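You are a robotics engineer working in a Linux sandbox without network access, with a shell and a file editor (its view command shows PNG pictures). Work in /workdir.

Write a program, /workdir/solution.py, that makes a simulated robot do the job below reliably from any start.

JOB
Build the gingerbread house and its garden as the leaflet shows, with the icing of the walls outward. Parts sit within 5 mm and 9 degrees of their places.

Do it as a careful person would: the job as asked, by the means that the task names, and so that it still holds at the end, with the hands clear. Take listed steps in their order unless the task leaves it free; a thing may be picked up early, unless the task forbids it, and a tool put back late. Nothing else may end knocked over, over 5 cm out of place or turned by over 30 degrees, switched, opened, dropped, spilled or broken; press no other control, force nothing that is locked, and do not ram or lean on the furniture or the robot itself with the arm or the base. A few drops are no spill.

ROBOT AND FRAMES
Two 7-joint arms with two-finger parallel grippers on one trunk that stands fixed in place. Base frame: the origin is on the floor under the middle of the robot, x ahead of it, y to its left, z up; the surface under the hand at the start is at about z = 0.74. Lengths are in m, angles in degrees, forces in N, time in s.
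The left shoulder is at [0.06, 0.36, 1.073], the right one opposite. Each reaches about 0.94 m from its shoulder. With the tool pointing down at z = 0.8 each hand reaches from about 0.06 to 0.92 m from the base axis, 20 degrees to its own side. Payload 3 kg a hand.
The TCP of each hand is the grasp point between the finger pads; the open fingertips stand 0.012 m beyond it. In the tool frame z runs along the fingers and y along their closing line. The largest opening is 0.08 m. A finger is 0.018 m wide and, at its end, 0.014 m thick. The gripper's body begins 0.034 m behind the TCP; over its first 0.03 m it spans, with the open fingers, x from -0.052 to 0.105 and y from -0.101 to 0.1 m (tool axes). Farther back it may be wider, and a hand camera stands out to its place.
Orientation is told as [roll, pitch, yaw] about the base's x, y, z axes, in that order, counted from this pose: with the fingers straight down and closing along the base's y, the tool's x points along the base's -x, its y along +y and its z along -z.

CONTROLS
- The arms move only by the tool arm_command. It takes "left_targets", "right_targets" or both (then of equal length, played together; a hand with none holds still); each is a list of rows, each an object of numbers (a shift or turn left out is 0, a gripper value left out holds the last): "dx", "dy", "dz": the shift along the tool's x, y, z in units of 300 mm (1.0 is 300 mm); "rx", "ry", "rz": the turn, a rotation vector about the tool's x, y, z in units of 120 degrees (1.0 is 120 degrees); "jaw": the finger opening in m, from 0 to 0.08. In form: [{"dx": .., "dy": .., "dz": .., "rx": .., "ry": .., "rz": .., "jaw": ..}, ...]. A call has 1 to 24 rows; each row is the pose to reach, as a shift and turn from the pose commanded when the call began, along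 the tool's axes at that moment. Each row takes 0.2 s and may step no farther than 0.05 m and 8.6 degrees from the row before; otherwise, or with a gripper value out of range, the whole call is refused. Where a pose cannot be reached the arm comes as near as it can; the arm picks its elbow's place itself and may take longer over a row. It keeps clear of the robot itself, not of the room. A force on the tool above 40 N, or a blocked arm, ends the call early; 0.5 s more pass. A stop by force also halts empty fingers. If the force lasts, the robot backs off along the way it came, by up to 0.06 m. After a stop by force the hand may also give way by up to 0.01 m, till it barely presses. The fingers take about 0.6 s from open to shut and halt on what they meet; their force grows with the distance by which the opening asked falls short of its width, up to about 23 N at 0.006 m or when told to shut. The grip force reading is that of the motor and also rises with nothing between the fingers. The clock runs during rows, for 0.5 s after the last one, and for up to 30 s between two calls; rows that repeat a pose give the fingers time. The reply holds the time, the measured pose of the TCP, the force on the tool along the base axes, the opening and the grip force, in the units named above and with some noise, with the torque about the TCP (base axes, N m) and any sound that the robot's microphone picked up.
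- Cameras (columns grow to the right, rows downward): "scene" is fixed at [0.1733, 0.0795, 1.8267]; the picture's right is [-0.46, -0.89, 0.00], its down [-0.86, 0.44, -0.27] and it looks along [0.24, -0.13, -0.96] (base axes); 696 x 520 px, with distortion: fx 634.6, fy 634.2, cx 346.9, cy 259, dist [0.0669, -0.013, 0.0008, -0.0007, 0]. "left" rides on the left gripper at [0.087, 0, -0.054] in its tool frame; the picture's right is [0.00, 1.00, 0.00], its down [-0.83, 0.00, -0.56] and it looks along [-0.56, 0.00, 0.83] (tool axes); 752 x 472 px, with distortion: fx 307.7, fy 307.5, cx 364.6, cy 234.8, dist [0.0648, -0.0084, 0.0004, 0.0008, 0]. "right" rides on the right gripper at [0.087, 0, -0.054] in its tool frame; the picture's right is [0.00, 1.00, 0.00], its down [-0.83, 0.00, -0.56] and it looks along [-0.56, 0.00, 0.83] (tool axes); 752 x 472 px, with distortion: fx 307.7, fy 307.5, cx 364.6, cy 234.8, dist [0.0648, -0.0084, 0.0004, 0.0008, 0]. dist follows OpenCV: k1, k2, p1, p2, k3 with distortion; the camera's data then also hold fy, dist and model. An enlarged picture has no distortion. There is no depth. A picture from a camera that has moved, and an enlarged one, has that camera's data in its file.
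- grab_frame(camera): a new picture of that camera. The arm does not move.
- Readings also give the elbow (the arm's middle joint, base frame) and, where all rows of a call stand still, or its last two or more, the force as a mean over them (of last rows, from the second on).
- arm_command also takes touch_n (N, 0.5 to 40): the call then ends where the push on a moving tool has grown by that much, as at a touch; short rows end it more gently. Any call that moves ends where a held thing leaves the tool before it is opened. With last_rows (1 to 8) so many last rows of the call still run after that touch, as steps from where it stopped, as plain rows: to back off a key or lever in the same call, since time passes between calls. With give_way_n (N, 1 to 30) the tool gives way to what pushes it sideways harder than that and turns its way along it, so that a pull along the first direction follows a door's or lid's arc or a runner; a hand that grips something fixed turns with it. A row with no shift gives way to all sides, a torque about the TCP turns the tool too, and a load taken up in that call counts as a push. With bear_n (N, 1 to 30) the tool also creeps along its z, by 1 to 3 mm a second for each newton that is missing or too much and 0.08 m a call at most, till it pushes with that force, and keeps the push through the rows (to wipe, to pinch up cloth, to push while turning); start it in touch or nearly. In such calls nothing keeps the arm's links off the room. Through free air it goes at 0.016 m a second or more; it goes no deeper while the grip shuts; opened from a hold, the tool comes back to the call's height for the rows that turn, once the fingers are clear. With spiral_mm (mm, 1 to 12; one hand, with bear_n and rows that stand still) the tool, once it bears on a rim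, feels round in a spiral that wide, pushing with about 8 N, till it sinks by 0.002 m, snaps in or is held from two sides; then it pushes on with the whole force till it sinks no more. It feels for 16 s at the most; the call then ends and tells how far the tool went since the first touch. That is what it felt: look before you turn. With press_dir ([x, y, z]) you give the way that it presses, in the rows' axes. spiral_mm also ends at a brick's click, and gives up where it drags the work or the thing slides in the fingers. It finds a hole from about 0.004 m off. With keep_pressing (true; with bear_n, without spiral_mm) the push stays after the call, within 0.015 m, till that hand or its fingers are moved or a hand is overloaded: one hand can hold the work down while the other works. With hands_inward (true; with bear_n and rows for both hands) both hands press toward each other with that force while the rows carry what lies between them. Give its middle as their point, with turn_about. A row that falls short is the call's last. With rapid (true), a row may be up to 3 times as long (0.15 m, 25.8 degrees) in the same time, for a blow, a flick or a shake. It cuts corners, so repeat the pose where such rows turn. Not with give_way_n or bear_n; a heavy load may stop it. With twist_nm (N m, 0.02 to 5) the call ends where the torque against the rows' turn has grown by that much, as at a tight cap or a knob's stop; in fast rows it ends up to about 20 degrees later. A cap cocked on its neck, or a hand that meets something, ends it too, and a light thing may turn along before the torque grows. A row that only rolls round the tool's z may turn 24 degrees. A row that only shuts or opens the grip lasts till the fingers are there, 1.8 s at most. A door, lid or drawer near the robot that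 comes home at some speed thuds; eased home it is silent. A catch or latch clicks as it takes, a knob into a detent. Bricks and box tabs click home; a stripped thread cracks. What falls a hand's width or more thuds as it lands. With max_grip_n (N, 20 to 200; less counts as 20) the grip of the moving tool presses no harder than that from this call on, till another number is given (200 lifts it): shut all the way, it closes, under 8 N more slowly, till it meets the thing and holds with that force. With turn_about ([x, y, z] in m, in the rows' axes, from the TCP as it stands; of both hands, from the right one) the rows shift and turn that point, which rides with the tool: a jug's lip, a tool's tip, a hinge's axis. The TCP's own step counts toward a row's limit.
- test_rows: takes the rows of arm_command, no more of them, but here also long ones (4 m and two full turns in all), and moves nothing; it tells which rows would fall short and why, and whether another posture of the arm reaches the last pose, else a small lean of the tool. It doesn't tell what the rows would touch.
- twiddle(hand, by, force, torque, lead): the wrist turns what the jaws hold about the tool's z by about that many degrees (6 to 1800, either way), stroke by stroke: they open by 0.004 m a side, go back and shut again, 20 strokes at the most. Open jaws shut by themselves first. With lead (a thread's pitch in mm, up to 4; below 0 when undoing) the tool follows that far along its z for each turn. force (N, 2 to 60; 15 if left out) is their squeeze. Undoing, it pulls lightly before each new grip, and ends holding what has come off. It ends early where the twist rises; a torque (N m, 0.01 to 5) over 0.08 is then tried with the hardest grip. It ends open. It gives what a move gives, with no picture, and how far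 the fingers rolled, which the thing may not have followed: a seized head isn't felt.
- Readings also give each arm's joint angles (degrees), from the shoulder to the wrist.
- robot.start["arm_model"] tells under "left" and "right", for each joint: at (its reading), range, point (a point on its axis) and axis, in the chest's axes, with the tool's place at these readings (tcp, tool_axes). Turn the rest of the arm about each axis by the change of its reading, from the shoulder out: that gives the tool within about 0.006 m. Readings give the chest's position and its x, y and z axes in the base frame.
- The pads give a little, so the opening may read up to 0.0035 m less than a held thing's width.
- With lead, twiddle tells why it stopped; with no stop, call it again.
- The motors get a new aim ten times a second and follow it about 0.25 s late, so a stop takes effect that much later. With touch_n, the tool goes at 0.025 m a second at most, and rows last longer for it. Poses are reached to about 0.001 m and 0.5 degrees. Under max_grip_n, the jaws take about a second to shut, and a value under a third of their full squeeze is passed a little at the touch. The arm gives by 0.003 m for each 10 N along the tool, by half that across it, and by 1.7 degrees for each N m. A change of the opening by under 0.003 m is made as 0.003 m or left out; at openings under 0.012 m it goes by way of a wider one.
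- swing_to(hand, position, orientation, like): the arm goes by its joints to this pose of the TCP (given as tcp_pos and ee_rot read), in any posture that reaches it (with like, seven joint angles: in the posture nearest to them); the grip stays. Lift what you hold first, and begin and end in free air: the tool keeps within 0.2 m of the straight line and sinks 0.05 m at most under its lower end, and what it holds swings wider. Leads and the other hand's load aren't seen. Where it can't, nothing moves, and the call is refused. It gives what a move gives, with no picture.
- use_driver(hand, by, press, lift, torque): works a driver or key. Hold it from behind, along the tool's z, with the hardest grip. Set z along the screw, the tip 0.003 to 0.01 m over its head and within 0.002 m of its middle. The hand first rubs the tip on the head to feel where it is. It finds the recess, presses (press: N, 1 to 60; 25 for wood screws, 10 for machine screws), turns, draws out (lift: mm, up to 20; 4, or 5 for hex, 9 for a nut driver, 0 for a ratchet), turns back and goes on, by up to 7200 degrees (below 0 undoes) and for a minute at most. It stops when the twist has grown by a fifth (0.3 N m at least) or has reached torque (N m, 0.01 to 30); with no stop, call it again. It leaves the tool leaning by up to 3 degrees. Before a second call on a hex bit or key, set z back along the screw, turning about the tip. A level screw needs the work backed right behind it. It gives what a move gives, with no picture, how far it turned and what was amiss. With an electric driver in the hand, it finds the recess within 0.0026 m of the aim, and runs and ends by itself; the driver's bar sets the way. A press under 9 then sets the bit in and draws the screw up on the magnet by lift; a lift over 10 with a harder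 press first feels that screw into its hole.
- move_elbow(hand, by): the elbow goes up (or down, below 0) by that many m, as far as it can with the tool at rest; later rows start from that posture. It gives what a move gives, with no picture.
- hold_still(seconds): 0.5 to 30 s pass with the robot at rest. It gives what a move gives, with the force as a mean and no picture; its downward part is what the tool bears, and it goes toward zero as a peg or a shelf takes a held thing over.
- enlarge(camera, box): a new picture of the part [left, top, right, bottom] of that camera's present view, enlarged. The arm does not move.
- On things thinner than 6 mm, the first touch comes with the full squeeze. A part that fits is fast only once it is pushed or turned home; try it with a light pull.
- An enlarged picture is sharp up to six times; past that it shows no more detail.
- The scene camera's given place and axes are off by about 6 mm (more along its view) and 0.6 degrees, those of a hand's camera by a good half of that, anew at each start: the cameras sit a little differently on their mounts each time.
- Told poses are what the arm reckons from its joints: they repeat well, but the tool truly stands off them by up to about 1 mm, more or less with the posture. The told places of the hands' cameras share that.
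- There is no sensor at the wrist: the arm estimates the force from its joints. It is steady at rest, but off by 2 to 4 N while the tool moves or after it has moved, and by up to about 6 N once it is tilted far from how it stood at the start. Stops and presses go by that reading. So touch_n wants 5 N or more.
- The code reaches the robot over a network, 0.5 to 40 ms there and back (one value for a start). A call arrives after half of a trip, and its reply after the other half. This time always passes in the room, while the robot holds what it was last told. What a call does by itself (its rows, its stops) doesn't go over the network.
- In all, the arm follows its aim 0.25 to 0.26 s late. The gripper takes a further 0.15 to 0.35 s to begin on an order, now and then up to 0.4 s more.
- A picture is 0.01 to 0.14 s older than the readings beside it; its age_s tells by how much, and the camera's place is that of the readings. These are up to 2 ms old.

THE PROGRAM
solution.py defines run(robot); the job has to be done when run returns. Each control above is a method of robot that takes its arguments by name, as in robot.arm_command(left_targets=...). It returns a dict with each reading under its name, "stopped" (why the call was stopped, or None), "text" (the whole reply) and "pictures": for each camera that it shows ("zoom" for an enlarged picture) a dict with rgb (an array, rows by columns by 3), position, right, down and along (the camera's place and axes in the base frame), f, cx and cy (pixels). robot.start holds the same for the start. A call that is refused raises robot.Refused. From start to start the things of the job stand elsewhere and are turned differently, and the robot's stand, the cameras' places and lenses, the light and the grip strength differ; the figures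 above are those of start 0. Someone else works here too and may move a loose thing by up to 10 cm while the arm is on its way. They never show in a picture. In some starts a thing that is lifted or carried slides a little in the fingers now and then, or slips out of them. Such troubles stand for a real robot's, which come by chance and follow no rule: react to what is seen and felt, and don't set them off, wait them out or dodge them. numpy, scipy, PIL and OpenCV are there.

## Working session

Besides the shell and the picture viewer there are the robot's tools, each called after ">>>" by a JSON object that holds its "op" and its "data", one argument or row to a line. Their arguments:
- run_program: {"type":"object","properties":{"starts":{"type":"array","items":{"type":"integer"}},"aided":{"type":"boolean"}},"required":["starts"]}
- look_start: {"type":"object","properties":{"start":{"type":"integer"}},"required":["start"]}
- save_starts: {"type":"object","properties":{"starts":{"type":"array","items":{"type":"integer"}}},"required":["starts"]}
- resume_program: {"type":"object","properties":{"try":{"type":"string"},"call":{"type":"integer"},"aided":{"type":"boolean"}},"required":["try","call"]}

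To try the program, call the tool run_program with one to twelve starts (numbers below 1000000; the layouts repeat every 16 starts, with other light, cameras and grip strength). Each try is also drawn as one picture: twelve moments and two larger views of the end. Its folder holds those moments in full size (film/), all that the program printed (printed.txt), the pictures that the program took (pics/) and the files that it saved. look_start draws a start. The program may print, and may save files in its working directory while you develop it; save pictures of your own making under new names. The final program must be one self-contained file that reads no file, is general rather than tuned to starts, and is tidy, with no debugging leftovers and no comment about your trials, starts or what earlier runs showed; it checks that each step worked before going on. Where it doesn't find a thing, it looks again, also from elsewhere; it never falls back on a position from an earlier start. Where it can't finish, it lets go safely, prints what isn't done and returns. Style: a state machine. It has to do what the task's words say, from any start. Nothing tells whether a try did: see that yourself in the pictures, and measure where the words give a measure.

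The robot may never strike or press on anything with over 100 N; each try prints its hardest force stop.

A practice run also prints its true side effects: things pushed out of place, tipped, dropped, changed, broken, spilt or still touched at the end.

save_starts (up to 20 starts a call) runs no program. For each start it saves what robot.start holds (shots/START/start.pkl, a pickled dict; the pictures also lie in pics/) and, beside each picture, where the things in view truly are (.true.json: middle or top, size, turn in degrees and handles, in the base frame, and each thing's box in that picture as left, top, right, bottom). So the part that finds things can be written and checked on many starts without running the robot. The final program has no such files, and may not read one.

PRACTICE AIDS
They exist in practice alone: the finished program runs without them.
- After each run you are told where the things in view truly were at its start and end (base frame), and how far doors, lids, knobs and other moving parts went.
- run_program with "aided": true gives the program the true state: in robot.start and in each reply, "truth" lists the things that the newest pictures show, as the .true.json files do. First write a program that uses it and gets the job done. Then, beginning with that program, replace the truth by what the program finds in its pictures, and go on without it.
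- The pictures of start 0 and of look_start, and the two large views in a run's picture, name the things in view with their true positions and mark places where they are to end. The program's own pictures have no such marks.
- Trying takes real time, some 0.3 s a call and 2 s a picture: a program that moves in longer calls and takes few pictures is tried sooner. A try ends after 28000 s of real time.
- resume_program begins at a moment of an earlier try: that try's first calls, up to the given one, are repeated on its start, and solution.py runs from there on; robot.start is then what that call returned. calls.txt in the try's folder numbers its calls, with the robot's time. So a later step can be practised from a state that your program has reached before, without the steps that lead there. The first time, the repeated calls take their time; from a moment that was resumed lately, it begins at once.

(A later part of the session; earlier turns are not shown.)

```bash
cd /workdir && for s in 164 167 169 171 166; do echo "=== $s"; awk '/^11 VERIFY/{p=1} /^1[2-9] /{p=0} /^-1 INSPECT/{p=1} /^11 /{if(q)p=1} /^-1 INSPECT/{q=1} p' runs/072_start$s/log.txt | grep -i -E "lolli|placed|^-1 INSP|STRAIGHT|SETBACK" | cut -c1-190; done; grep -n "LOLLY" dev/src/*.py | cut -c1-200
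```

```text
=== 164
   #405 judge LOLLIPOP v[490, 488] q=0.62/0.29 s41 d=[ 0.2 -2.3  0.3  2.7  0.2  0.3]
   #406 judge LOLLIPOP v[490, 488] q=0.87/0.77 s55 d=[ 1.1 -4.2  0.2  4.1  1.3 -0.7]
   placed [2.7 4.3] short 0.4
-1 INSPECT call 814 clock 1309
   #656 judge LOLLIPOP v[821, 825, 828, 831] q=0.87/0.87 s97 d=[-0.6 -2.1  0.3  2.7 -0.6 -2.7]
   #657 judge LOLLIPOP v[821, 825, 828, 831] q=0.87/0.88 s97 d=[-0.7 -2.2  0.3  3.1 -0.8 -3. ]
   #660 judge LOLLIPOP v[837, 834] q=0.88/0.76 s56 d=[-1.6 -1.4  0.3  0.8 -1.7 -3.7]
   #661 judge LOLLIPOP v[837, 834] q=0.89/0.78 s56 d=[-1.6 -1.5  0.3  0.5 -1.8 -4. ]
   NOTE lollipop: no longer in its place
   #687 fit_part LOLLIPOP v[840, 844] q=0.92/0.84 s57 d=[ 1.2  0.  -0.4  2.8  1.1  1.1]
   lollipop left cost 1.7 w 10 hold [  0.   0.   3.  -0. -20. 180.] gap 7 tool [ 450.9  155.7  806.9    8.   -18.9 -100. ]
   #688 approach LOLLIPOP v[848] q=0.94/0.94 s28 d=[ 0.8  0.2 -0.2 -0.2 -0.  -0.2]
11 STRAIGHTEN call 851 clock 1370
   #693 judge LOLLIPOP v[860] q=0.71/0.71 s20 d=[-2.   1.1  1.7 -1.2 -2.2 -0.2]
   #694 judge LOLLIPOP v[860] q=0.90/0.90 s27 d=[-6.7  1.4 -0.4 -1.3 -8.5 -0.3]
   #697 judge LOLLIPOP v[867, 864, 860] q=0.52/0.70 s44 d=[-3.5  1.2  0.5 -1.3 -3.7 -0.5]
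   #698 judge LOLLIPOP v[867, 864, 860] q=0.87/0.90 s78 d=[-6.6  1.4 -0.3 -1.4 -8.1 -0.2]
   SETBACK the part does not sit in its place
   #699 fit_part LOLLIPOP v[870, 874] q=0.86/0.79 s53 d=[ 0.9 -0.1  0.  -0.5  0.5  0.3]
   lollipop left cost 1.6 w 10 hold [  4.   0.   4.  -0. -20. 180.] gap 7 tool [456.3 152.6 808.3   1.9 -12.4 -94.7]
   #700 approach LOLLIPOP v[878] q=0.79/0.79 s22 d=[-0.5 -0.1  0.  -0.  -0.  -0.1]
11 STRAIGHTEN call 881 clock 1409
   #705 judge LOLLIPOP v[890] q=0.02/0.02 s1 d=[-0.6  0.2  0.8 -0.2 -0.7  0.5]
   #706 judge LOLLIPOP v[890] q=0.89/0.89 s27 d=[-5.5  5.1 -0.1 -4.8 -7.3 -3.8]
   #709 judge LOLLIPOP v[897, 894, 890] q=0.08/0.05 s8 d=[-1.6  0.4  0.4 -0.4 -1.7 -0.2]
   #710 judge LOLLIPOP v[897, 894, 890] q=0.87/0.92 s78 d=[-5.2  4.8 -0.  -3.3 -6.4 -2.1]
   SETBACK the part does not sit in its place
   #711 fit_part LOLLIPOP v[900, 904] q=0.88/0.83 s55 d=[ 1.1  0.1 -0.4 -4.   0.8  2.6]
   lollipop left cost 1.6 w 10 hold [  0.   0.   3.   0. -20.   0.] gap 7 tool [452.4 150.8 806.7   7.6 -14.5 -96.1]
   #712 approach LOLLIPOP v[909] q=0.88/0.88 s26 d=[-1.2 -0.6 -0.1  0.4 -0.  -0.4]
11 STRAIGHTEN call 912 clock 1451
   #717 judge LOLLIPOP v[921] q=0.05/0.05 s1 d=[-0.3 -0.6 -0.1  0.7 -0.3 -0.3]
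   #718 judge LOLLIPOP v[921] q=0.76/0.76 s23 d=[ 0.5 -5.7 -1.4  5.8  0.9 -3.2]
   #721 judge LOLLIPOP v[928, 925, 921] q=0.37/0.24 s38 d=[-1.1 -3.1  0.   3.3 -1.3  2.8]
   #722 judge LOLLIPOP v[928, 925, 921] q=0.86/0.80 s78 d=[-1.  -5.3 -0.3  3.1 -1.1 -2.5]
   SETBACK the part does not sit in its place
   #723 fit_part LOLLIPOP v[931, 935] q=0.90/0.79 s55 d=[-1.1 -0.   0.1  4.1 -0.4  2.8]
   lollipop left cost 1.8 w 10 hold [  0.   0.   3.  -0. -20. 180.] gap 7 tool [452.7 157.8 806.7   7.7 -21.5 -96.7]
   #724 approach LOLLIPOP v[939] q=0.83/0.83 s25 d=[ 1.2  0.5 -0.2 -0.4  0.   0. ]
11 STRAIGHTEN call 942 clock 1490
   #729 judge LOLLIPOP v[951] q=0.84/0.84 s23 d=[-2.9 -0.6  0.9  0.6 -3.2  0.2]
   #730 judge LOLLIPOP v[951] q=0.89/0.89 s25 d=[-6.  -0.6 -0.7  0.7 -7.7  0.1]
   #733 judge LOLLIPOP v[958, 955, 951] q=0.57/0.81 s48 d=[-3.3 -0.6  0.7  0.6 -3.6  0.4]
   #734 judge LOLLIPOP v[958, 955, 951] q=0.86/0.89 s76 d=[-5.1 -0.6 -0.   0.  -6.   0.6]
   SETBACK the part does not sit in its place
   #735 fit_part LOLLIPOP v[961, 965] q=0.96/0.91 s59 d=[ 1.1  0.  -0.2  0.2  1.1  0. ]
-1 INSPECT call 965 clock 1519
   #757 judge LOLLIPOP v[969, 973, 976, 979] q=0.98/0.80 s109 d=[-0.6  0.   0.9  0.3 -0.7 -0.8]
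   #758 judge LOLLIPOP v[969, 973, 976, 979] q=0.98/0.80 s109 d=[-0.8  0.   1.1  0.4 -1.  -0.8]
=== 167
   #439 judge LOLLIPOP v[497, 495] q=0.98/1.00 s65 d=[ 1.5 -3.  -0.2  2.7  1.7 -0.7]
   #440 judge LOLLIPOP v[497, 495] q=0.97/1.00 s65 d=[ 1.7 -3.1 -0.3  2.5  2.1 -0.6]
   placed [2.2 3.3] short 0.0
-1 INSPECT call 934 clock 1499
   #707 judge LOLLIPOP v[941, 945, 948, 952] q=0.97/0.92 s110 d=[ 2.7 -1.8  0.5  1.9  3.  -0.3]
   #708 judge LOLLIPOP v[941, 945, 948, 952] q=0.96/0.83 s112 d=[ 3.2 -1.8  0.3  2.8  4.1 -0.9]
   #711 judge LOLLIPOP v[959, 956] q=0.91/0.90 s57 d=[ 2.6 -1.5 -0.1  2.2  2.8 -0.5]
   #712 judge LOLLIPOP v[959, 956] q=0.93/0.90 s57 d=[ 2.7 -1.5  0.   2.3  3.4 -0.6]
   NOTE lollipop: no longer in its place
   #738 fit_part LOLLIPOP v[962, 966] q=0.87/0.88 s57 d=[ 0.9 -0.4  0.3  0.   0.8 -0.5]
   lollipop left cost 1.9 w 10 hold [  4.   0.   4.  -0. -20. 180.] gap 7 tool [436.4   6.8 807.5  -5.4 -25.3 -89. ]
   #739 approach LOLLIPOP v[970] q=0.77/0.77 s22 d=[-1.  -0.1 -0.1  0.1 -0.   0.2]
11 STRAIGHTEN call 973 clock 1562
   #744 judge LOLLIPOP v[982] q=0.73/0.73 s20 d=[-2.2 -1.1  1.1  1.2 -2.4 -0.1]
   #745 judge LOLLIPOP v[982] q=0.89/0.89 s25 d=[-7.7 -1.2 -1.9  1.6 -9.8  0. ]
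   #748 judge LOLLIPOP v[989, 986, 982] q=0.21/0.50 s18 d=[-0.3 -1.1 -0.1  1.2 -0.3  0.1]
   #749 judge LOLLIPOP v[989, 986, 982] q=0.86/0.88 s82 d=[-6.2 -1.  -0.4  1.8 -8.  -0.9]
   SETBACK the part does not sit in its place
   #750 fit_part LOLLIPOP v[995, 999] q=0.95/0.91 s61 d=[ 2.3  0.4 -0.3 -0.3  1.8  1.3]
   lollipop left cost 1.7 w 10 hold [ -4.   0.   4.   0. -20.   0.] gap 7 tool [432.4  -5.6 808.3  -1.4 -13.8 -88.7]
   #751 approach LOLLIPOP v[1004] q=0.86/0.86 s24 d=[-0.9 -0.3 -0.1  0.  -0.   0.1]
11 STRAIGHTEN call 1007 clock 1608
   #756 judge LOLLIPOP v[1016] q=0.09/0.09 s3 d=[ 0.7  2.1  0.9 -2.3  0.7 -2.6]
   #757 judge LOLLIPOP v[1016] q=0.93/0.93 s28 d=[ 6.2  5.  -1.9 -4.9  8.   1.3]
   #760 judge LOLLIPOP v[1023, 1020, 1016] q=0.51/0.31 s49 d=[ 3.1  3.8 -0.1 -4.6  3.4 -0.7]
   #761 judge LOLLIPOP v[1023, 1020, 1016] q=0.88/0.81 s85 d=[ 3.8  4.6 -0.3 -5.9  5.   0.6]
   SETBACK the part does not sit in its place
   #762 fit_part LOLLIPOP v[1029, 1033] q=0.82/0.90 s54 d=[-1.4 -0.2 -0.3  1.3 -1.5 -0.8]
   lollipop left cost 2.8 w 10 hold [  4.   0.   4.  -0. -35. 180.] gap 7 tool [435.9  -1.6 808.   -5.4 -31.4 -86.6]
   #763 approach LOLLIPOP v[1038] q=0.77/0.77 s21 d=[ 1.8  0.4  0.1 -0.   0.1 -0.2]
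11 STRAIGHTEN call 1041 clock 1653
   #768 judge LOLLIPOP v[1050] q=0.82/0.82 s23 d=[-1.6 -1.4 -0.4  1.4 -1.7 -0.5]
   #769 judge LOLLIPOP v[1050] q=0.79/0.79 s22 d=[-4.7 -1.6 -1.8  1.6 -6.   0.2]
   placed [1.3 2.3] short 0
-1 INSPECT call 1050 clock 1662
   #791 judge LOLLIPOP v[1054, 1058, 1061, 1065] q=0.86/0.56 s102 d=[-1.5  0.3  0.3 -0.6 -1.6 -0.1]
   #792 judge LOLLIPOP v[1054, 1058, 1061, 1065] q=0.86/0.56 s102 d=[-1.7  0.3  0.5 -0.7 -2.1 -0.1]
=== 169
   #376 judge LOLLIPOP v[446, 444] q=0.91/0.94 s62 d=[ 0.6 -3.5  0.3  4.1  0.7 -0.5]
   #377 judge LOLLIPOP v[446, 444] q=0.90/0.94 s63 d=[ 0.6 -3.8  0.4  4.4  0.8 -0.5]
   placed [2.  4.1] short 0.4
-1 INSPECT call 779 clock 1275
   #623 judge LOLLIPOP v[783, 787, 791, 794] q=0.76/0.71 s81 d=[ 0.8 -2.3  0.7  2.4  0.8  0.2]
   #624 judge LOLLIPOP v[783, 787, 791, 794] q=0.77/0.71 s81 d=[ 1.2 -2.5  1.   2.6  1.5  0.9]
   #627 judge LOLLIPOP v[801, 797] q=0.83/0.66 s50 d=[ 0.6 -2.2 -0.1  1.8  0.7 -0.2]
   #628 judge LOLLIPOP v[801, 797] q=0.84/0.68 s51 d=[ 0.9 -2.4  0.   1.8  1.6 -0.2]
   NOTE lollipop: no longer in its place
   #654 fit_part LOLLIPOP v[804, 808] q=0.87/0.79 s55 d=[ 0.9  0.3 -0.2  3.7  0.6  0.7]
   lollipop left cost 2.0 w 10 hold [ 0.  0.  3.  0. -0.  0.] gap 7 tool [324.3 -91.2 806.8   9.6   2.   13.8]
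   #655 approach LOLLIPOP v[816] q=1.00/1.00 s30 d=[ 0.2  0.8 -0.2 -0.5  0.   0.3]
11 STRAIGHTEN call 819 clock 1343
   #660 judge LOLLIPOP v[828] q=0.00/0.00 s0 d=[-0.  0.  0.  0.  0.  0.]
   #661 judge LOLLIPOP v[828] q=0.68/0.68 s21 d=[-4.  -4.7 -2.3  5.3 -4.8 -3.4]
   #664 judge LOLLIPOP v[839, 835, 828] q=0.14/0.03 s14 d=[-1.8 -0.5  0.3  0.4 -2.   1.3]
   #665 judge LOLLIPOP v[839, 835, 828] q=0.68/0.63 s71 d=[-5.4 -4.2 -0.2  4.2 -6.3 -1.2]
   SETBACK the part does not sit in its place
   #666 fit_part LOLLIPOP v[844, 848] q=0.68/0.82 s45 d=[-1.4 -1.3  0.2  1.1 -1.6  1.9]
   lollipop right cost 3.5 w 10 hold [-4.  0.  4.  0. 20.  0.] gap 7 tool [312.7 -92.  807.1   5.3  11.9  15.6]
   #667 approach LOLLIPOP v[854] q=0.94/0.94 s28 d=[ 0.7  0.2 -0.3 -0.9 -0.2 -2.7]
   #670 has_turned LOLLIPOP v[863] q=0.93/0.93 s18 d=[-0.2 -0.  -0.5  0.1  0.  -0.1]
   #671 rival LOLLIPOP v[863] q=0.99/0.99 s17 d=[-3.1 -0.1 -2.1  0.   9.1 -0.1]
   #672 rival LOLLIPOP v[863] q=1.00/1.00 s16 d=[-1.6 -0.1 -2.1  0.1  6.9 -0.1]
   #673 rival LOLLIPOP v[863] q=1.00/1.00 s15 d=[ 1.2 -0.1  0.   0.1  1.5 -0. ]
   #674 rival LOLLIPOP v[863] q=0.96/0.96 s17 d=[ 2.  -0.   1.6  0.1 -6.6  0. ]
   #679 rival LOLLIPOP v[875, 869, 866] q=0.74/0.91 s76 d=[-0.7  0.7  0.3 -0.1  2.4  1.2]
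   #680 rival LOLLIPOP v[875, 869, 866] q=0.73/0.88 s76 d=[-0.7  0.6  0.3 -0.2 -1.5  1.2]
   #681 refit LOLLIPOP v[875, 869, 866] q=0.74/0.89 s78 d=[-1.3 -0.  -0.3  0.1  2.4 -0.6]
   #682 refit LOLLIPOP v[875, 869, 866] q=0.74/0.88 s78 d=[-1.2 -0.   6.4  0.2  2.4 -0.6]
   #683 refit LOLLIPOP v[875, 869, 866] q=0.69/1.00 s61 d=[ 0.7 -0.3 11.3 -0.1  3.8  0.3]
   #684 refit LOLLIPOP v[875, 869, 866] q=0.58/0.85 s53 d=[ -3.    0.8  -2.4   8.5 -17.2   6. ]
   #685 refit LOLLIPOP v[875, 869, 866] q=0.55/0.88 s45 d=[ -1.8   1.    0.    5.3 -15.1   2.4]
   #686 refit LOLLIPOP v[875, 869, 866] q=0.69/0.82 s68 d=[-0.3 -0.5  0.7 -3.5 -2.4 -1.5]
   #687 refit LOLLIPOP v[875, 869, 866] q=0.56/0.85 s39 d=[ 0.4 -0.1  1.6  0.4  6.2 -1. ]
   #690 has_turned LOLLIPOP v[877] q=0.91/0.91 s19 d=[ 0.2  0.  -0.2  0.1 -0.  -0.1]
   #691 rival LOLLIPOP v[877] q=0.98/0.98 s19 d=[-1.9 -0.  -1.8 -0.   7.3 -0.1]
   #692 rival LOLLIPOP v[877] q=0.99/0.99 s17 d=[-0.3 -0.  -1.6  0.   1.  -0. ]
   #693 rival LOLLIPOP v[877] q=0.95/0.95 s17 d=[ 1.7  0.   0.7  0.2 -4.5 -0. ]
   #694 rival LOLLIPOP v[877] q=0.90/0.90 s18 d=[ 1.9  0.   2.1  0.3 -6.1  0. ]
   #697 has_turned LOLLIPOP v[881] q=0.93/0.93 s20 d=[ 0.4  0.  -0.   0.1 -0.  -0.1]
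   #698 rival LOLLIPOP v[881] q=0.94/0.94 s20 d=[-1.7 -0.1 -1.9  0.   1.7 -0. ]
   #699 rival LOLLIPOP v[881] q=0.95/0.95 s19 d=[-0.2 -0.1 -1.7  0.   0.9 -0. ]
   #700 rival LOLLIPOP v[881] q=0.96/0.96 s22 d=[ 2.4 -0.1  0.8  0.1 -7.1  0. ]
   #701 rival LOLLIPOP v[881] q=0.91/0.91 s21 d=[ 2.5 -0.1  2.2  0.1 -6.8  0.1]
   #705 has_turned LOLLIPOP v[887, 885] q=0.75/0.90 s27 d=[ 0.1  0.1  0.3  0.   0.  -0.1]
   #706 rival LOLLIPOP v[887, 885] q=0.82/0.97 s26 d=[-1.8 -0.  -0.6 -0.   7.3 -0.1]
   #707 rival LOLLIPOP v[887, 885] q=0.76/0.90 s25 d=[-0.8  0.  -0.2  0.1 -3.5 -0. ]
   #708 rival LOLLIPOP v[887, 885] q=0.76/0.95 s28 d=[ 1.1  0.   1.5  0.1 -6.7 -0. ]
   #709 rival LOLLIPOP v[887, 885] q=0.71/0.86 s30 d=[ 1.1  0.   2.6  0.2 -5.  -0. ]
   #713 judge LOLLIPOP v[895, 893] q=0.45/0.35 s32 d=[-3.2 -1.1  1.   1.  -3.6  2.9]
   #714 judge LOLLIPOP v[895, 893] q=0.74/0.68 s49 d=[-6.  -1.5  0.   0.3 -7.6  1.3]
   #717 judge LOLLIPOP v[904, 900, 893] q=0.22/0.35 s20 d=[-2.3 -1.2  0.   1.3 -2.5  2. ]
   #718 judge LOLLIPOP v[904, 900, 893] q=0.78/0.89 s78 d=[-6.2 -1.7 -0.  -0.1 -7.6 -1.3]
   SETBACK the part does not sit in its place
   #719 fit_part LOLLIPOP v[911, 915] q=0.67/0.79 s46 d=[-1.  -1.3 -0.   1.1 -1.   2.3]
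   lollipop left cost 1.8 w 10 hold [   4.    0.    4.    0.    0. -180.] gap 7 tool [ 319.3  -87.5  808.4   -0.7    8.6 -165.6]
   #720 approach LOLLIPOP v[923] q=0.88/0.88 s25 d=[-0.4  0.2 -0.2 -0.  -0.  -0. ]
   #723 has_turned LOLLIPOP v[933] q=1.00/1.00 s18 d=[-0.1 -0.2 -0.5 -0.1 -0.1 -0.1]
   #724 rival LOLLIPOP v[933] q=0.87/0.87 s16 d=[ 2.4 -0.1 -2.5  0.  -4.7 -0.1]
   #725 rival LOLLIPOP v[933] q=0.88/0.88 s16 d=[ 0.7 -0.1 -2.   0.  -2.5 -0.1]
   #726 rival LOLLIPOP v[933] q=1.00/1.00 s18 d=[-1.4 -0.1  0.7 -0.1  3.  -0. ]
   #727 rival LOLLIPOP v[933] q=0.99/0.99 s19 d=[-1.2 -0.2  2.3 -0.2  3.7 -0. ]
   #732 rival LOLLIPOP v[943, 940, 936] q=0.73/0.80 s97 d=[-0.7 -0.3 -0.6  1.   2.4  0.2]
   #733 rival LOLLIPOP v[943, 940, 936] q=0.72/0.80 s97 d=[-0.7 -0.3 -0.7  0.9  0.3  0.3]
   #734 refit LOLLIPOP v[943, 940, 936] q=0.77/0.88 s104 d=[-1.1  0.4 -0.7  0.8  1.6 -0.6]
   #735 refit LOLLIPOP v[943, 940, 936] q=0.76/0.86 s101 d=[-1.4  0.4  6.   0.6  1.5 -0.4]
   #736 refit LOLLIPOP v[943, 940, 936] q=0.76/0.88 s99 d=[-1.6  0.3 12.8  0.7  1.7 -0. ]
   #737 refit LOLLIPOP v[943, 940, 936] q=0.67/0.93 s63 d=[  2.1  -0.2  -3.   -3.4 -16.    0.3]
   #738 refit LOLLIPOP v[943, 940, 936] q=0.76/0.89 s102 d=[  0.5   0.4  -2.    1.  -15.2  -0.5]
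   #739 refit LOLLIPOP v[943, 940, 936] q=0.77/0.87 s103 d=[-2.2  0.4  1.   0.6 18.5 -1.1]
   #740 refit LOLLIPOP v[943, 940, 936] q=0.53/0.91 s52 d=[-2.6  0.2  2.6  0.6 -2.5  0.3]
   #743 has_turned LOLLIPOP v[945] q=0.85/0.85 s15 d=[-0.1 -0.2 -0.3 -0.  -0.  -0. ]
   #744 rival LOLLIPOP v[945] q=0.83/0.83 s14 d=[ 3.2 -0.2 -2.2  0.1 -6.1  0.1]
   #745 rival LOLLIPOP v[945] q=0.83/0.83 s14 d=[ 1.4 -0.2 -1.7  0.1 -3.2  0.1]
   #746 rival LOLLIPOP v[945] q=0.87/0.87 s16 d=[-1.4 -0.2  1.3 -0.1  3.4 -0.1]
   #747 rival LOLLIPOP v[945] q=0.88/0.88 s17 d=[-1.7 -0.2  2.9 -0.3  6.  -0.1]
   #750 has_turned LOLLIPOP v[949] q=1.00/1.00 s18 d=[-0.1 -0.3 -0.3 -0.1 -0.  -0.1]
   #751 rival LOLLIPOP v[949] q=1.00/1.00 s17 d=[ 3.1 -0.2 -2.4  0.1 -6.2  0.1]
   #752 rival LOLLIPOP v[949] q=1.00/1.00 s16 d=[ 1.3 -0.2 -1.9  0.  -3.2  0.1]
   #753 rival LOLLIPOP v[949] q=1.00/1.00 s17 d=[-1.5 -0.2  1.2 -0.1  3.3 -0.1]
   #754 rival LOLLIPOP v[949] q=1.00/1.00 s18 d=[-1.6 -0.2  3.  -0.3  6.  -0.1]
   #758 has_turned LOLLIPOP v[955, 953] q=0.73/0.86 s26 d=[ 0.2 -0.3  0.  -0.  -0.3 -0. ]
   #759 rival LOLLIPOP v[955, 953] q=0.70/0.85 s22 d=[ 3.2 -0.3 -1.9  0.1 -6.   0.1]
   #760 rival LOLLIPOP v[955, 953] q=0.76/0.86 s28 d=[  2.3  -0.2  -0.4   0.1 -10.3   0.1]
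   #761 rival LOLLIPOP v[955, 953] q=0.70/0.86 s26 d=[-0.5 -0.3  1.7 -0.4  7.7 -0.1]
   #762 rival LOLLIPOP v[955, 953] q=0.68/0.85 s31 d=[-0.3 -0.3  3.1 -0.4  5.1 -0.1]
   #766 judge LOLLIPOP v[963, 961] q=0.90/0.97 s54 d=[-0.2 -0.5 -0.   0.7 -0.4  0.6]
   #767 judge LOLLIPOP v[963, 961] q=0.90/0.97 s54 d=[-0.2 -0.5  0.   0.6 -0.4  0.6]
   placed [0.3 1. ] short -0.1
-1 INSPECT call 963 clock 1558
   #789 judge LOLLIPOP v[969, 972, 976, 980] q=0.83/1.00 s112 d=[ 0.3 -0.2  0.7  0.1  0.3  1.9]
   #790 judge LOLLIPOP v[969, 972, 976, 980] q=0.81/1.00 s110 d=[ 0.2 -0.1  0.8 -0.1  0.2  2.2]
=== 171
   #374 judge LOLLIPOP v[437, 435] q=0.63/0.85 s38 d=[-0.1  2.8  0.6 -2.7 -0.2 -2.3]
   #375 judge LOLLIPOP v[437, 435] q=0.88/0.86 s57 d=[ 0.   4.3  0.1 -5.6 -0.2 -0.3]
   placed [2.2 5.7] short 0.0
-1 INSPECT call 805 clock 1321
   #599 judge LOLLIPOP v[809, 812, 816, 819] q=0.93/0.95 s124 d=[ 0.5  1.9  0.4 -1.6  0.6 -0.4]
   #600 judge LOLLIPOP v[809, 812, 816, 819] q=0.94/0.96 s126 d=[ 0.6  2.1  0.6 -1.6  0.7 -0.5]
   #603 judge LOLLIPOP v[833, 829] q=0.75/0.64 s44 d=[ 0.3  2.1  0.3 -2.2  0.3 -0.1]
   #604 judge LOLLIPOP v[833, 829] q=0.87/0.83 s48 d=[ 0.2  2.9  0.4 -1.4  0.6  4.3]
   NOTE lollipop: no longer in its place
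   #630 fit_part LOLLIPOP v[836, 840] q=0.91/0.81 s54 d=[ 0.3 -1.2 -0.3 -0.   0.3 -4.5]
   lollipop right cost 2.3 w 10 hold [  4.   0.   4.  -0. -35. 180.] gap 7 tool [ 600.  -172.6  808.2   -8.5  -34.2   95.3]
   #631 approach LOLLIPOP v[844] q=0.90/0.90 s25 d=[-0.1 -0.2 -0.1  0.  -0.   0.1]
11 STRAIGHTEN call 847 clock 1388
   #636 judge LOLLIPOP v[856] q=0.96/0.96 s27 d=[-2.1 -1.9  0.3  2.1 -2.3  0.7]
   #637 judge LOLLIPOP v[856] q=0.96/0.96 s27 d=[-3.8 -1.9 -0.3  2.5 -4.8  0.4]
   placed [1.7 3.2] short 0
-1 INSPECT call 856 clock 1397
   #659 judge LOLLIPOP v[859, 862, 866, 869] q=0.96/1.00 s129 d=[-4.5 -0.1  0.3  0.7 -4.9 -1.9]
   #660 judge LOLLIPOP v[859, 862, 866, 869] q=0.95/1.00 s127 d=[-4.6 -0.1  0.4  0.8 -5.8 -2. ]
   #663 judge LOLLIPOP v[875, 872] q=0.60/0.39 s38 d=[-3.8  0.6  0.3 -0.7 -4.3 -0.9]
   #664 judge LOLLIPOP v[875, 872] q=0.74/0.61 s45 d=[-4.6  0.6 -0.  -0.7 -5.7  0.3]
   NOTE lollipop: no longer in its place
   #690 fit_part LOLLIPOP v[878, 882] q=0.92/0.88 s56 d=[-0.2 -0.7 -0.4  4.7 -0.7 -2.3]
   lollipop right cost 3.9 w 10 hold [  4.   0.   4.  -0. -50. 180.] gap 7 tool [ 604.2 -165.4  808.2   -8.4  -41.2   95.9]
   #691 approach LOLLIPOP v[886] q=0.82/0.82 s23 d=[-0.4  1.4 -0.1 -0.5 -0.1 -0.9]
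11 STRAIGHTEN call 889 clock 1447
   #694 judge LOLLIPOP v[898] q=0.06/0.06 s2 d=[ 0.5 -1.9 -0.2  2.2  0.5  0.1]
   #695 judge LOLLIPOP v[898] q=0.89/0.89 s25 d=[ 1.6 -5.7 -0.1  6.8  2.1 -0.7]
   #698 judge LOLLIPOP v[904, 901, 898] q=0.28/0.06 s27 d=[ 1.5 -1.4 -0.   1.6  1.6  2.1]
   #699 judge LOLLIPOP v[904, 901, 898] q=0.85/0.88 s80 d=[ 1.9 -5.9 -0.1  6.5  2.3  0.5]
   SETBACK the part does not sit in its place
   #700 fit_part LOLLIPOP v[910, 914] q=0.72/0.81 s45 d=[ 3.7 -0.4  0.3 -2.   3.3  0. ]
   lollipop right cost 1.6 w 10 hold [  4.   0.   4.  -0. -20. 180.] gap 7 tool [ 601.1 -173.1  807.7   -4.9  -25.4   94.2]
   #701 approach LOLLIPOP v[918] q=0.87/0.87 s24 d=[-1.1 -0.2 -0.4  0.   0.   0.6]
11 STRAIGHTEN call 921 clock 1488
   #706 judge LOLLIPOP v[930] q=0.67/0.67 s19 d=[-2.1  0.3  1.4 -0.3 -2.3  0.5]
   #707 judge LOLLIPOP v[930] q=0.96/0.96 s27 d=[ -9.1   0.3  -1.5  -0.3 -11.7   0.2]
   #710 judge LOLLIPOP v[937, 933, 930] q=0.46/0.78 s39 d=[-5.2  0.3  0.1 -0.4 -5.7  0. ]
   #711 judge LOLLIPOP v[937, 933, 930] q=0.96/1.00 s87 d=[-6.5  0.   0.2 -0.3 -8.  -0.3]
   SETBACK the part does not sit in its place
   #712 fit_part LOLLIPOP v[943, 947] q=0.71/0.85 s45 d=[ 0.4 -0.6 -0.3 -0.7  0.1  0.2]
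   lollipop right cost 1.2 w 10 hold [  4.   0.   4.  -0. -20. 180.] gap 7 tool [ 606.3 -165.9  808.6    1.   -12.1   90.5]
   #713 approach LOLLIPOP v[951] q=0.97/0.97 s27 d=[-1.1  0.4 -0.2  0.  -0.1  0.2]
11 STRAIGHTEN call 954 clock 1534
   #718 judge LOLLIPOP v[963] q=0.14/0.14 s4 d=[ 1.5 -2.1 -0.9  2.3  1.6  0.1]
   #719 judge LOLLIPOP v[963] q=1.00/1.00 s28 d=[ 1.3 -3.5 -1.1  4.2  1.6  0.5]
   placed [2.3 4.5] short 0
-1 INSPECT call 963 clock 1544
   #741 judge LOLLIPOP v[966, 969, 972, 976] q=1.00/1.00 s134 d=[-1.1 -0.2  1.4 -0.3 -1.2 -0.1]
   #742 judge LOLLIPOP v[966, 969, 972, 976] q=0.96/1.00 s129 d=[-1.1 -0.2  1.7 -0.1 -1.3 -2. ]
=== 166
   #388 judge LOLLIPOP v[502, 500] q=0.90/0.86 s61 d=[ 0.6 -2.8 -0.1  2.8  0.6 -0. ]
   #389 judge LOLLIPOP v[502, 500] q=0.90/0.86 s61 d=[ 0.6 -2.9 -0.2  2.8  0.8  0. ]
   placed [1.8 2.8] short 0.7
-1 INSPECT call 816 clock 1313
   #636 judge LOLLIPOP v[820, 823, 826, 829] q=0.98/1.00 s132 d=[-2.6 -2.1  0.6  2.1 -2.9  0.6]
   #637 judge LOLLIPOP v[820, 823, 826, 829] q=0.98/1.00 s132 d=[-2.7 -2.2  0.7  2.2 -3.5  0.5]
   #640 judge LOLLIPOP v[835, 832] q=0.83/0.87 s50 d=[-3.  -1.6  0.8  2.2 -3.2  0.3]
   #641 judge LOLLIPOP v[835, 832] q=0.85/0.94 s52 d=[-3.4 -1.6  0.6  2.5 -4.2  0.4]
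   NOTE lollipop: no longer in its place
   #667 fit_part LOLLIPOP v[838, 842] q=0.92/0.94 s61 d=[-0.3  0.2 -0.2  0.3 -0.2  0.1]
   lollipop left cost 2.9 w 10 hold [  4.   0.   4.  -0. -35. 180.] gap 7 tool [553.6 102.3 808.7  -6.1 -32.  -87.9]
   #668 approach LOLLIPOP v[847] q=0.73/0.73 s21 d=[ 0.  -0.  -0.1 -0.  -0.  -0.1]
11 STRAIGHTEN call 850 clock 1366
   #673 judge LOLLIPOP v[859] q=0.84/0.84 s23 d=[-0.9 -0.5  0.2  0.4 -1.   0.5]
   #674 judge LOLLIPOP v[859] q=0.84/0.84 s24 d=[-1.6 -0.6 -0.   0.4 -2.   0.6]
   placed [0.7 1.2] short 0
-1 INSPECT call 859 clock 1375
   #696 judge LOLLIPOP v[863, 866, 869, 873] q=0.94/1.00 s128 d=[-3.5 -0.2  0.3  0.1 -3.8 -0.4]
   #697 judge LOLLIPOP v[863, 866, 869, 873] q=0.94/1.00 s128 d=[-3.6 -0.1  0.4  0.1 -4.5 -0.3]
dev/src/40_parts.py:133:LOLLY = Kind("lollipop", LOLLIPOP,
dev/src/40_parts.py:154:         Step(LOLLY, frame((-116, -38, 44.3))),
dev/src/40_parts.py:159:PEGGED = (CANDY_CANE, LOLLY)
dev/src/40_parts.py:168:               (ROOF_PANEL, None), (ROOF_PANEL, None), (SUGAR_STICK, None), (LOLLY, frame((0, -65.5, 44.8))),
dev/src/40_parts.py:234:    if kind is LOLLY and len(views) > 1:
dev/src/65_world.py:240:        if part.kind is not LOLLY or not ground(found.pose[:3, 3], [self.base], 0.0):
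dev/src/65_world.py:242:        flat = shifted(LOLLY.rests[0], (*found.pose[:2, 3], self.base.pose[2, 3]))
dev/src/65_world.py:322:        head = norm(pose[:3, 3] - place[:3, 3]) if step.kind is LOLLY else 0
dev/src/70_job.py:211:        if part.kind is LOLLY and target.step and part.slab is target.slab:
dev/src/70_job.py:212:            for upright in self.world.relief(part).placings(LOLLY, hold.tool, hold.width, target):
dev/src/70_job.py:415:        if part.kind is LOLLY and target.step:
dev/src/70_job.py:465:            found, strict = world.judge(part, views), part.kind is LOLLY and self.inspections < 3
```

```bash
cd /workdir && cat dev/debug.py | cut -c1-220; grep -n "def in_place" -A22 dev/src/65_world.py; grep -n "def judge" -A25 dev/src/65_world.py
```

```text
# ---- development only
import pickle, time, traceback, sys, warnings
warnings.filterwarnings('ignore',message='Gimbal')
_LOG=open('log.txt','w',buffering=1); _REC=[]; _VIEWS={}; _N=[0]; _JOB=[None]; _TRUTH=[[]]; _STATE=['']
_NAMES={id(v):k for k,v in list(globals().items()) if isinstance(v,Shape)}
np.set_printoptions(precision=1,suppress=True,linewidth=200)
def _py(T): return np.r_[T[:3,3],Rotation.from_matrix(T[:3,:3]).as_euler('xyz',degrees=True)]
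def _log(*a): print(*a,file=_LOG)
def _idx(j): return -1 if j is None or j.step is None else [s is j.step for s in STEPS].index(True)
def _pack(bs): return [(_NAMES[id(b.shape)],b.pose.copy()) for b in bs]
_sq=Shape.squashed; _KEEP=[]
def _squashed(self,axis,ratio):
    n=_sq(self,axis,ratio); _NAMES[id(n)]=_NAMES[id(self)]; _KEEP.append(n); n.sq=(axis.copy(),ratio); return n
Shape.squashed=_squashed
_call=Rig.call
def _rcall(self,control,**kw):
    _N[0]+=1
    try: r=_call(self,control,**kw)
    except Setback as e:
        _N[0]-=1; _log('   REFUSED',_N[0],str(e)[:100],{k:np.round(v,3).tolist() if k!='hand' else v for k,v in kw.items() if 'targets' not in k},[a.joints.tolist() for a in self.arms]); raise
    if r.get('truth'): _TRUTH[0]=r['truth']
    if r.get('stopped'): _log('   STOP',_N[0],control,r['stopped'][:200].replace('stopped in row','row'),[np.round(r[h+'_wrist_force'],1) for h in('left','right')])
    snd=[l for l in r.get('text','').split('\n') if 'sound' in l.lower() or 'heard' in l.lower()]
    if snd: _log('   SOUND',_N[0],snd)
    return r
Rig.call=_rcall
_look=Arm.look
def _alook(self,*a,**k):
    v=_look(self,*a,**k); v.n=_N[0]; v.arm=self; v.truth=_TRUTH[0]; return v
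Arm.look=_alook
_fit=fit
def fit(body,views,scene,*a,**k):
    f=_fit(body,views,scene,*a,**k); who=sys._getframe(1).f_code.co_name
    if who=='refine': _RF.append(f); return f
    if who=='fit_either': who=sys._getframe(2).f_code.co_name
    if who=='<genexpr>': who='rival'
    if who!='fits' and not (who=='rival' and f.quality<.5): _note(who,body,views,scene,f)
    return f
def _note(who,body,views,scene,f):
    nm=_NAMES[id(body.shape)]; c=moved(f.pose,body.shape.centre)
    _REC.append(dict(who=who,step=_idx(_JOB[0]),state=_STATE[0],name=nm,sq=getattr(body.shape,'sq',None),start=body.pose.copy(),pose=f.pose,q=f.quality,scene=_pack(scene),
        views=[dict(n=v.n,pose=v.pose.copy(),focus=v.focus,middle=v.middle,lens=v.lens,hands=_pack(v.hands),gain=v.arm.gain) for v in views]))
    P=moved(f.pose,body.shape.corners); mid=(P.min(0)+P.max(0))/2
    tr=[(np.array(t['centre'])*1000-mid,t.get('tilt')) for t in views[-1].truth if 'centre' in t and norm(np.array(t['centre'])*1000-mid)<9 and who!='anchor'][:1]
    _log(f'   #{len(_REC)-1} {who} {nm} v{[v.n for v in views]} q={f.quality:.2f}/{f.last:.2f} s{f.support:.0f} d={offset(body.pose,f.pose)}',*(['T',*tr[0]] if tr else []))
_refine=refine; _RF=[]
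def refine(kind,pose,views,scene,floor,again=True):
    _RF.clear(); f=_refine(kind,pose,views,scene,floor,again); _note('refine',Body(kind.shape,pose),views,scene,f)
    _log('      at',_py(f.pose),'rivals',[(round(float(g.quality),2),round(float(angle(g.pose[:3,2],f.pose[:3,2])))) for g in sorted(_RF,key=lambda g:-g.quality) if angle(g.pose[:3,2],f.pose[:3,2])>30][:2]); return f
_pry=World.pry
def _wpry(self,part):
    _log('   NOTE pry',part.kind.name,part.trace.round()); _pry(self,part); _log('   pried',part.pose is not None)
World.pry=_wpry
_face=World.face
def _wface(self,part,views):
    p=part.pose; _face(self,part,views)
    if part.pose is not p: _log('   NOTE FLIPPED',part.kind.name)
World.face=_wface
def _wrap(name):
    m=getattr(Job,name)
    def w(self):
        _JOB[0]=self; _STATE[0]=name; t=time.process_time(); n=_N[0]
        if name!='next': _log(f'{_idx(self)} {name.upper()} call {n} clock {self.world.rig.readings["clock"]:.0f}')
        try: r=m(self)
        except Setback as e:
            _log('   SETBACK',e); raise
        except Exception:
            _log('   NOTE CRASH',traceback.format_exc()); raise
        finally:
            if time.process_time()-t>3: _log(f'   cpu {time.process_time()-t:.1f}')
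        if name=='plan' and r is State.PICK:
            p=self.route; _log(f'   {self.part.kind.name} {p.arm.name} cost {p.cost:.1f} w {p.hold.width} hold {_py(p.hold.tool@DOWN)} gap {p.pick.gap} tool {_py(p.pick.tool@DOWN)}')
            if not any(p.hold is h for h in self.part.kind.holds) or p.pick.way[:2].any() or p.relay: _log(f'   NOTE {"chance "*(not any(p.hold is h for h in self.part.kind.holds))}{"lean "*bool(p.pick.way[:2].any())}{"r
            if not p.target.step: _log(f'   NOTE detour({self.part.kind.name}{" in hole" if p.target.slab else ""})')
        if name=='pick' and r in(State.CARRY,State.HAND_OVER): _log(f'   opening {self.arm.opening:.1f} squeeze {self.arm.squeeze:.0f} width {self.route.hold.width}')
        if name=='carry': _log(f'   cost {self.stance.cost:.1f} gap {self.stance.gap} drop {self.stance.drop} height {self.height} tool {_py(self.stance.tool@DOWN)}')
        if name=='verify': _log('   placed',np.round(difference(self.part.shape,self.part.pose,self.world.base.pose@self.step.goal),1),'short',round(self.short,1))
        if name=='measure': _log('   held',offset(inverse(self.route.hold.tool),self.arm.held))
        if name=='next' and _idx(self)>=_STOP: return State.PARK
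        if r is State.PARK and name!='inspect' and self.step is not None and _SKIP and not (self.arm and self.arm.load):
            _log('   NOTE SKIPPED'); _SKIPS.append(1); self.candidates()[0].step=self.step; self.inspections=9
            for k in {0:(4,5,6),1:(4,5,6),4:(5,6),5:(6,)}.get(_idx(self),()):
                if any(s is STEPS[k] for s in self.steps_left()): [p for p in self.world.unbuilt() if p.kind is STEPS[k].kind][0].step=STEPS[k]
            if len(_SKIPS)<4: return State.NEXT
        return r
    setattr(Job,name,w)
_STOP=99; _SKIP=True; _SKIPS=[]; Job.PATIENCE=9
for _s in State:
    if _s is not State.DONE: _wrap(_s.name.lower())
_print=print
def print(*a,**k):
    if k: _print(*a,**k)
    elif 'longer' in str(a[0]): _log('   NOTE',*a)
def run(robot):
    try: Job(robot).run()
    except Exception:
        _log(traceback.format_exc()); _print(traceback.format_exc()[-600:])
    finally:
        j=_JOB[0]; _log('END calls',_N[0],'cpu',round(time.process_time()))
        pickle.dump(dict(rec=_REC,parts=[(p.kind.name,p.pose,p.step is not None) for p in j.world.parts],slabs=_pack([s for s in j.world.slabs if s.pose is not None]),leaflets=_pack(j.world.leaflets),
            arms=[(a.mount,a.shift,a.gain) for a in j.world.arms],start=dict(robot.start),homes=[p.slab is not None for p in j.world.parts]),open('rec.pkl','wb'))

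_drag=Strategy.drag
def _sdrag(self,part,*without):
    d=_drag(self,part,*without)
    if d and sys._getframe(1).f_code.co_name=='drag': _log(f'   NOTE {"drag" if d.push[2] else "push"}({part.kind.name} {d.shift[:2].round()} cost {d.stance.cost:.1f} way {d.stance.way[:2]} tool {_py(d.stance.tool@DOWN)}
    return d
Strategy.drag=_sdrag
318:    def in_place(self, pose, step, strict):
319-        """Whether a part at the pose has done the step; strictly, with a margin for the errors of the eye."""
320-        place = self.base.pose @ step.goal
321-        shift, turn = difference(step.kind.shape, pose, place)
322-        head = norm(pose[:3, 3] - place[:3, 3]) if step.kind is LOLLY else 0
323-        return ((shift < 3.8 and turn < 6 and head < 4.8 if strict else shift < 5 and turn < 9)
324-                and (len(step.kind.spins) > 1 or pose[:3, 1] @ place[:3, 1] > 0))
325-
326-
327-class Strategy:
328-    """Decides by which arm and grip a part is moved, and where it is laid down in between if one grip will not do."""
329-
330-    def __init__(self, world):
331-        self.world = world
332-
333-    def goal(self, step):
334-        base = self.world.base
335-        return Target(base.pose @ shifted(step.goal, (step.aside, 0, 0)), base, step.kind.depth, step.kind.drops, step)
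336-
337-    def planners(self, part, relief):
338-        return [Planner(arm, relief) for arm in self.world.nearest_arms(part.centre)]
339-
340-    @staticmethod
310:    def judge(self, part, views):
311-        """The fit of a part that should be built in."""
312-        scene = self.scene(part)
313-        if part.pegged:
314-            return fit_either(part, views, scene, (0.5, 0.5, 1, 1.5, 1.5, 3), (0.7, 0.7, 4, 6, 6, 10), 0.05, part.mouth)
315-        return fit_either(Body(part.shape, reconsidered(part.kind, part.pose, views, scene)), views, scene,
316-                          (0.7, 0.7, 1, 0.8, 0.8, 1.2), (3, 3, 4, 5, 5, 6), 0.2 if part.shape.radius < 20 else 0.08)
317-
318-    def in_place(self, pose, step, strict):
319-        """Whether a part at the pose has done the step; strictly, with a margin for the errors of the eye."""
320-        place = self.base.pose @ step.goal
321-        shift, turn = difference(step.kind.shape, pose, place)
322-        head = norm(pose[:3, 3] - place[:3, 3]) if step.kind is LOLLY else 0
323-        return ((shift < 3.8 and turn < 6 and head < 4.8 if strict else shift < 5 and turn < 9)
324-                and (len(step.kind.spins) > 1 or pose[:3, 1] @ place[:3, 1] > 0))
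325-
326-
327-class Strategy:
328-    """Decides by which arm and grip a part is moved, and where it is laid down in between if one grip will not do."""
329-
330-    def __init__(self, world):
331-        self.world = world
332-
333-    def goal(self, step):
334-        base = self.world.base
335-        return Target(base.pose @ shifted(step.goal, (step.aside, 0, 0)), base, step.kind.depth, step.kind.drops, step)
```

```bash
cd /workdir && ls dev/*.py dev/*/ | head -120 | tr '\n' ' '; grep -l "rec.pkl" dev/*.py dev/*/*.py | head -30; sed -n 125,160p dev/src/40_parts.py; grep -n "LOLLIPOP" dev/src/*.py | cut -c1-220
```

```text
dev/b1.py dev/b2.py dev/ba0.py dev/ba1.py dev/build.py dev/callpics.py dev/debug.py dev/drop.py dev/e.py dev/e1.py dev/e2.py dev/e3.py dev/e4.py dev/e5.py dev/e6.py dev/e7.py dev/ed.py dev/ends.py dev/ex1.py dev/ex2.py dev/final_055.py dev/final_070.py dev/final_071.py dev/k1.py dev/k2.py dev/kin.py dev/lastpics.py dev/lastviews.py dev/lib0.py dev/lol.py dev/m1.py dev/m2.py dev/m3.py dev/mk.py dev/mont.py dev/off.py dev/old_sol.py dev/p1.py dev/p2.py dev/p3.py dev/p4.py dev/p5.py dev/p6.py dev/placed.py dev/rend.py dev/s0.py dev/show.py dev/sim.py dev/slips.py dev/sol.py dev/sol_old.py dev/sum.py dev/t1.py dev/t10.py dev/t100.py dev/t101.py dev/t11.py dev/t12.py dev/t13.py dev/t14.py dev/t15.py dev/t16.py dev/t17.py dev/t18.py dev/t19.py dev/t2.py dev/t20.py dev/t21.py dev/t22.py dev/t23.py dev/t24.py dev/t25.py dev/t26.py dev/t27.py dev/t28.py dev/t29.py dev/t3.py dev/t30.py dev/t31.py dev/t32.py dev/t33.py dev/t34.py dev/t35.py dev/t36.py dev/t4.py dev/t40.py dev/t41.py dev/t42.py dev/t43.py dev/t44.py dev/t45.py dev/t46.py dev/t47.py dev/t48.py dev/t49.py dev/t5.py dev/t50.py dev/t6.py dev/t60.py dev/t61.py dev/t62.py dev/t63.py dev/t64.py dev/t7.py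 dev/t70.py dev/t71.py dev/t8.py dev/t80.py dev/t9.py dev/t90.py dev/t91.py dev/t92.py dev/t93.py dev/t94.py dev/t95.py dev/t96.py dev/t97.py dev/t98.py dev/t99.py dev/u.py dev/debug.py
dev/lol.py
dev/mk.py
dev/show.py
dev/sim.py
dev/t101.py
dev/t23.py
dev/t25.py
dev/t26.py
dev/t80.py
dev/t95.py
dev/t97.py
dev/snap/sim.py
                   STICK.spins, 0, ((2.5, 0), (4.5, 0.4), (6.5, 1.5)), (frame((0, 0, 7), ry=90),))
CANDY_CANE = Kind("candy cane", CANE,
                  holds(CANE, 9.8, [(4, 48, 0), (8, 54, 0.1), (12, 55, 0.3), (17, 54, 0.5), (12, 60, 0.9)],
                        (0, 15, -15, 30, -30))
                  + both_ways(CANE, 33.8, [(0, 47, 0.5)], (10, 20, 30), frame((12, 0, 0), rz=90))
                  + both_ways(CANE, 33.8, [(8.5, 44, 2), (11.5, 45, 3)], (45, 90), frame((12, 0, 0), rz=90))
                  + both_ways(CANE, 9.8, [(8.7, z, 2.5) for z in (-6, 10, 24)], (90,), ACROSS),
                  ONE_WAY, 14, SLOT_DROPS, (frame((0, 0, 4.9), rx=90), frame((0, 0, 4.9), rx=-90)))
LOLLY = Kind("lollipop", LOLLIPOP,
             holds(LOLLIPOP, 10, [(0, 3, 0), (4, 4, 0.3), (-4, 4, 0.3)], (0, 20, -20, 35, -35, 50, -50, 65, -65, 80, -80))
             + both_ways(LOLLIPOP, 29.3, [(0, 0, 0), (9, 0, 0), (11.7, 1, 0), (11.7, 2.5, 0)], (40, 50, 60, 90), ACROSS,
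                         ((-5, 0, 0), (5, 0, 0)))
             + [hold for turn, aside in ((25, 0), (45, 1), (60, 5)) for sign in (1, -1)
                for hold in both_ways(LOLLIPOP, 29.3, [(9, aside, 0.5 + aside / 4)], (90,),
                                      frame(ry=sign * turn) @ ACROSS)],
             LOLLIPOP.spins, 14, ((0, 0), (4, 1), (8, 2)), (frame((0, 0, 5), rx=90), frame((0, 0, 15), ry=77.2)))
RED_DROP = gumdrop_kind("red gumdrop", RED_GUMDROP)
GREEN_DROP = gumdrop_kind("green gumdrop", GREEN_GUMDROP)

# The steps of the leaflet, in the base's frame: x to the right as seen from the garden, y to the back.
# The icing of a plate is on its -y face.  A side wall comes down askew, since it only just fits between the gables.
# A roof panel is let go a little nearer to the ridge, from where it slides against the lips of the gables.
STEPS = [Step(FRONT_GABLE, frame((0, -16, 0))), Step(BACK_GABLE, frame((0, 76, 0), rz=180)),
         Step(SIDE_WALL, frame((42, 30, 0), rz=90), 28), Step(SIDE_WALL, frame((-42, 30, 0), rz=-90), 28),
         Step(ROOF_PANEL, frame((-30.7, 30, 75.1), ry=-35), aside=2.2),
         Step(ROOF_PANEL, frame((30.7, 30, 75.1), ry=35), aside=-2.2),
         Step(SUGAR_STICK, frame((0, 30, 102), rx=90)),
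         Step(TREE_FOOT, frame((108, 44, 0))), Step(TREE_FOOT, frame((-108, 44, 0))),
         Step(TREE_TOP, frame((108, 44, 0), rz=90)), Step(TREE_TOP, frame((-108, 44, 0), rz=90)),
         Step(LOLLY, frame((-116, -38, 44.3))),
         Step(CANDY_CANE, frame((-62, -52, 0), rz=180)), Step(CANDY_CANE, frame((62, -52, 0))),
         Step(RED_DROP, frame((-21, -52, -6))), Step(GREEN_DROP, frame((21, -52, -6))),
         Step(GREEN_DROP, frame((-21, -90, -6))), Step(RED_DROP, frame((21, -90, -6))),
         Step(FENCE_PANEL, frame((98, -90, 0))), Step(FENCE_PANEL, frame((-98, -90, 0)))]
PEGGED = (CANDY_CANE, LOLLY)
HOUSE = (0, 30, 0)
dev/src/20_shapes.py:166:LOLLIPOP = Shape([(moved(frame(rx=90), turned([(13, -5), (15, -3), (15, 3), (13, 5)], 28)), YELLOW),
dev/src/40_parts.py:133:LOLLY = Kind("lollipop", LOLLIPOP,
dev/src/40_parts.py:134:             holds(LOLLIPOP, 10, [(0, 3, 0), (4, 4, 0.3), (-4, 4, 0.3)], (0, 20, -20, 35, -35, 50, -50, 65, -65, 80, -80))
dev/src/40_parts.py:135:             + both_ways(LOLLIPOP, 29.3, [(0, 0, 0), (9, 0, 0), (11.7, 1, 0), (11.7, 2.5, 0)], (40, 50, 60, 90), ACROSS,
dev/src/40_parts.py:138:                for hold in both_ways(LOLLIPOP, 29.3, [(9, aside, 0.5 + aside / 4)], (90,),
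dev/src/40_parts.py:140:             LOLLIPOP.spins, 14, ((0, 0), (4, 1), (8, 2)), (frame((0, 0, 5), rx=90), frame((0, 0, 15), ry=77.2)))
dev/src/40_parts.py:235:        own, other = (fit(Body(LOLLIPOP, guess), views, scene, (3, 3, 3, 8, 8, 8), axes=guess)
dev/src/65_world.py:243:        flat = fit(Body(LOLLIPOP, swivelled(flat, views, scene)[0]), views, scene, (5, 5, 0.6, 0.3, 0.3, 1),
```

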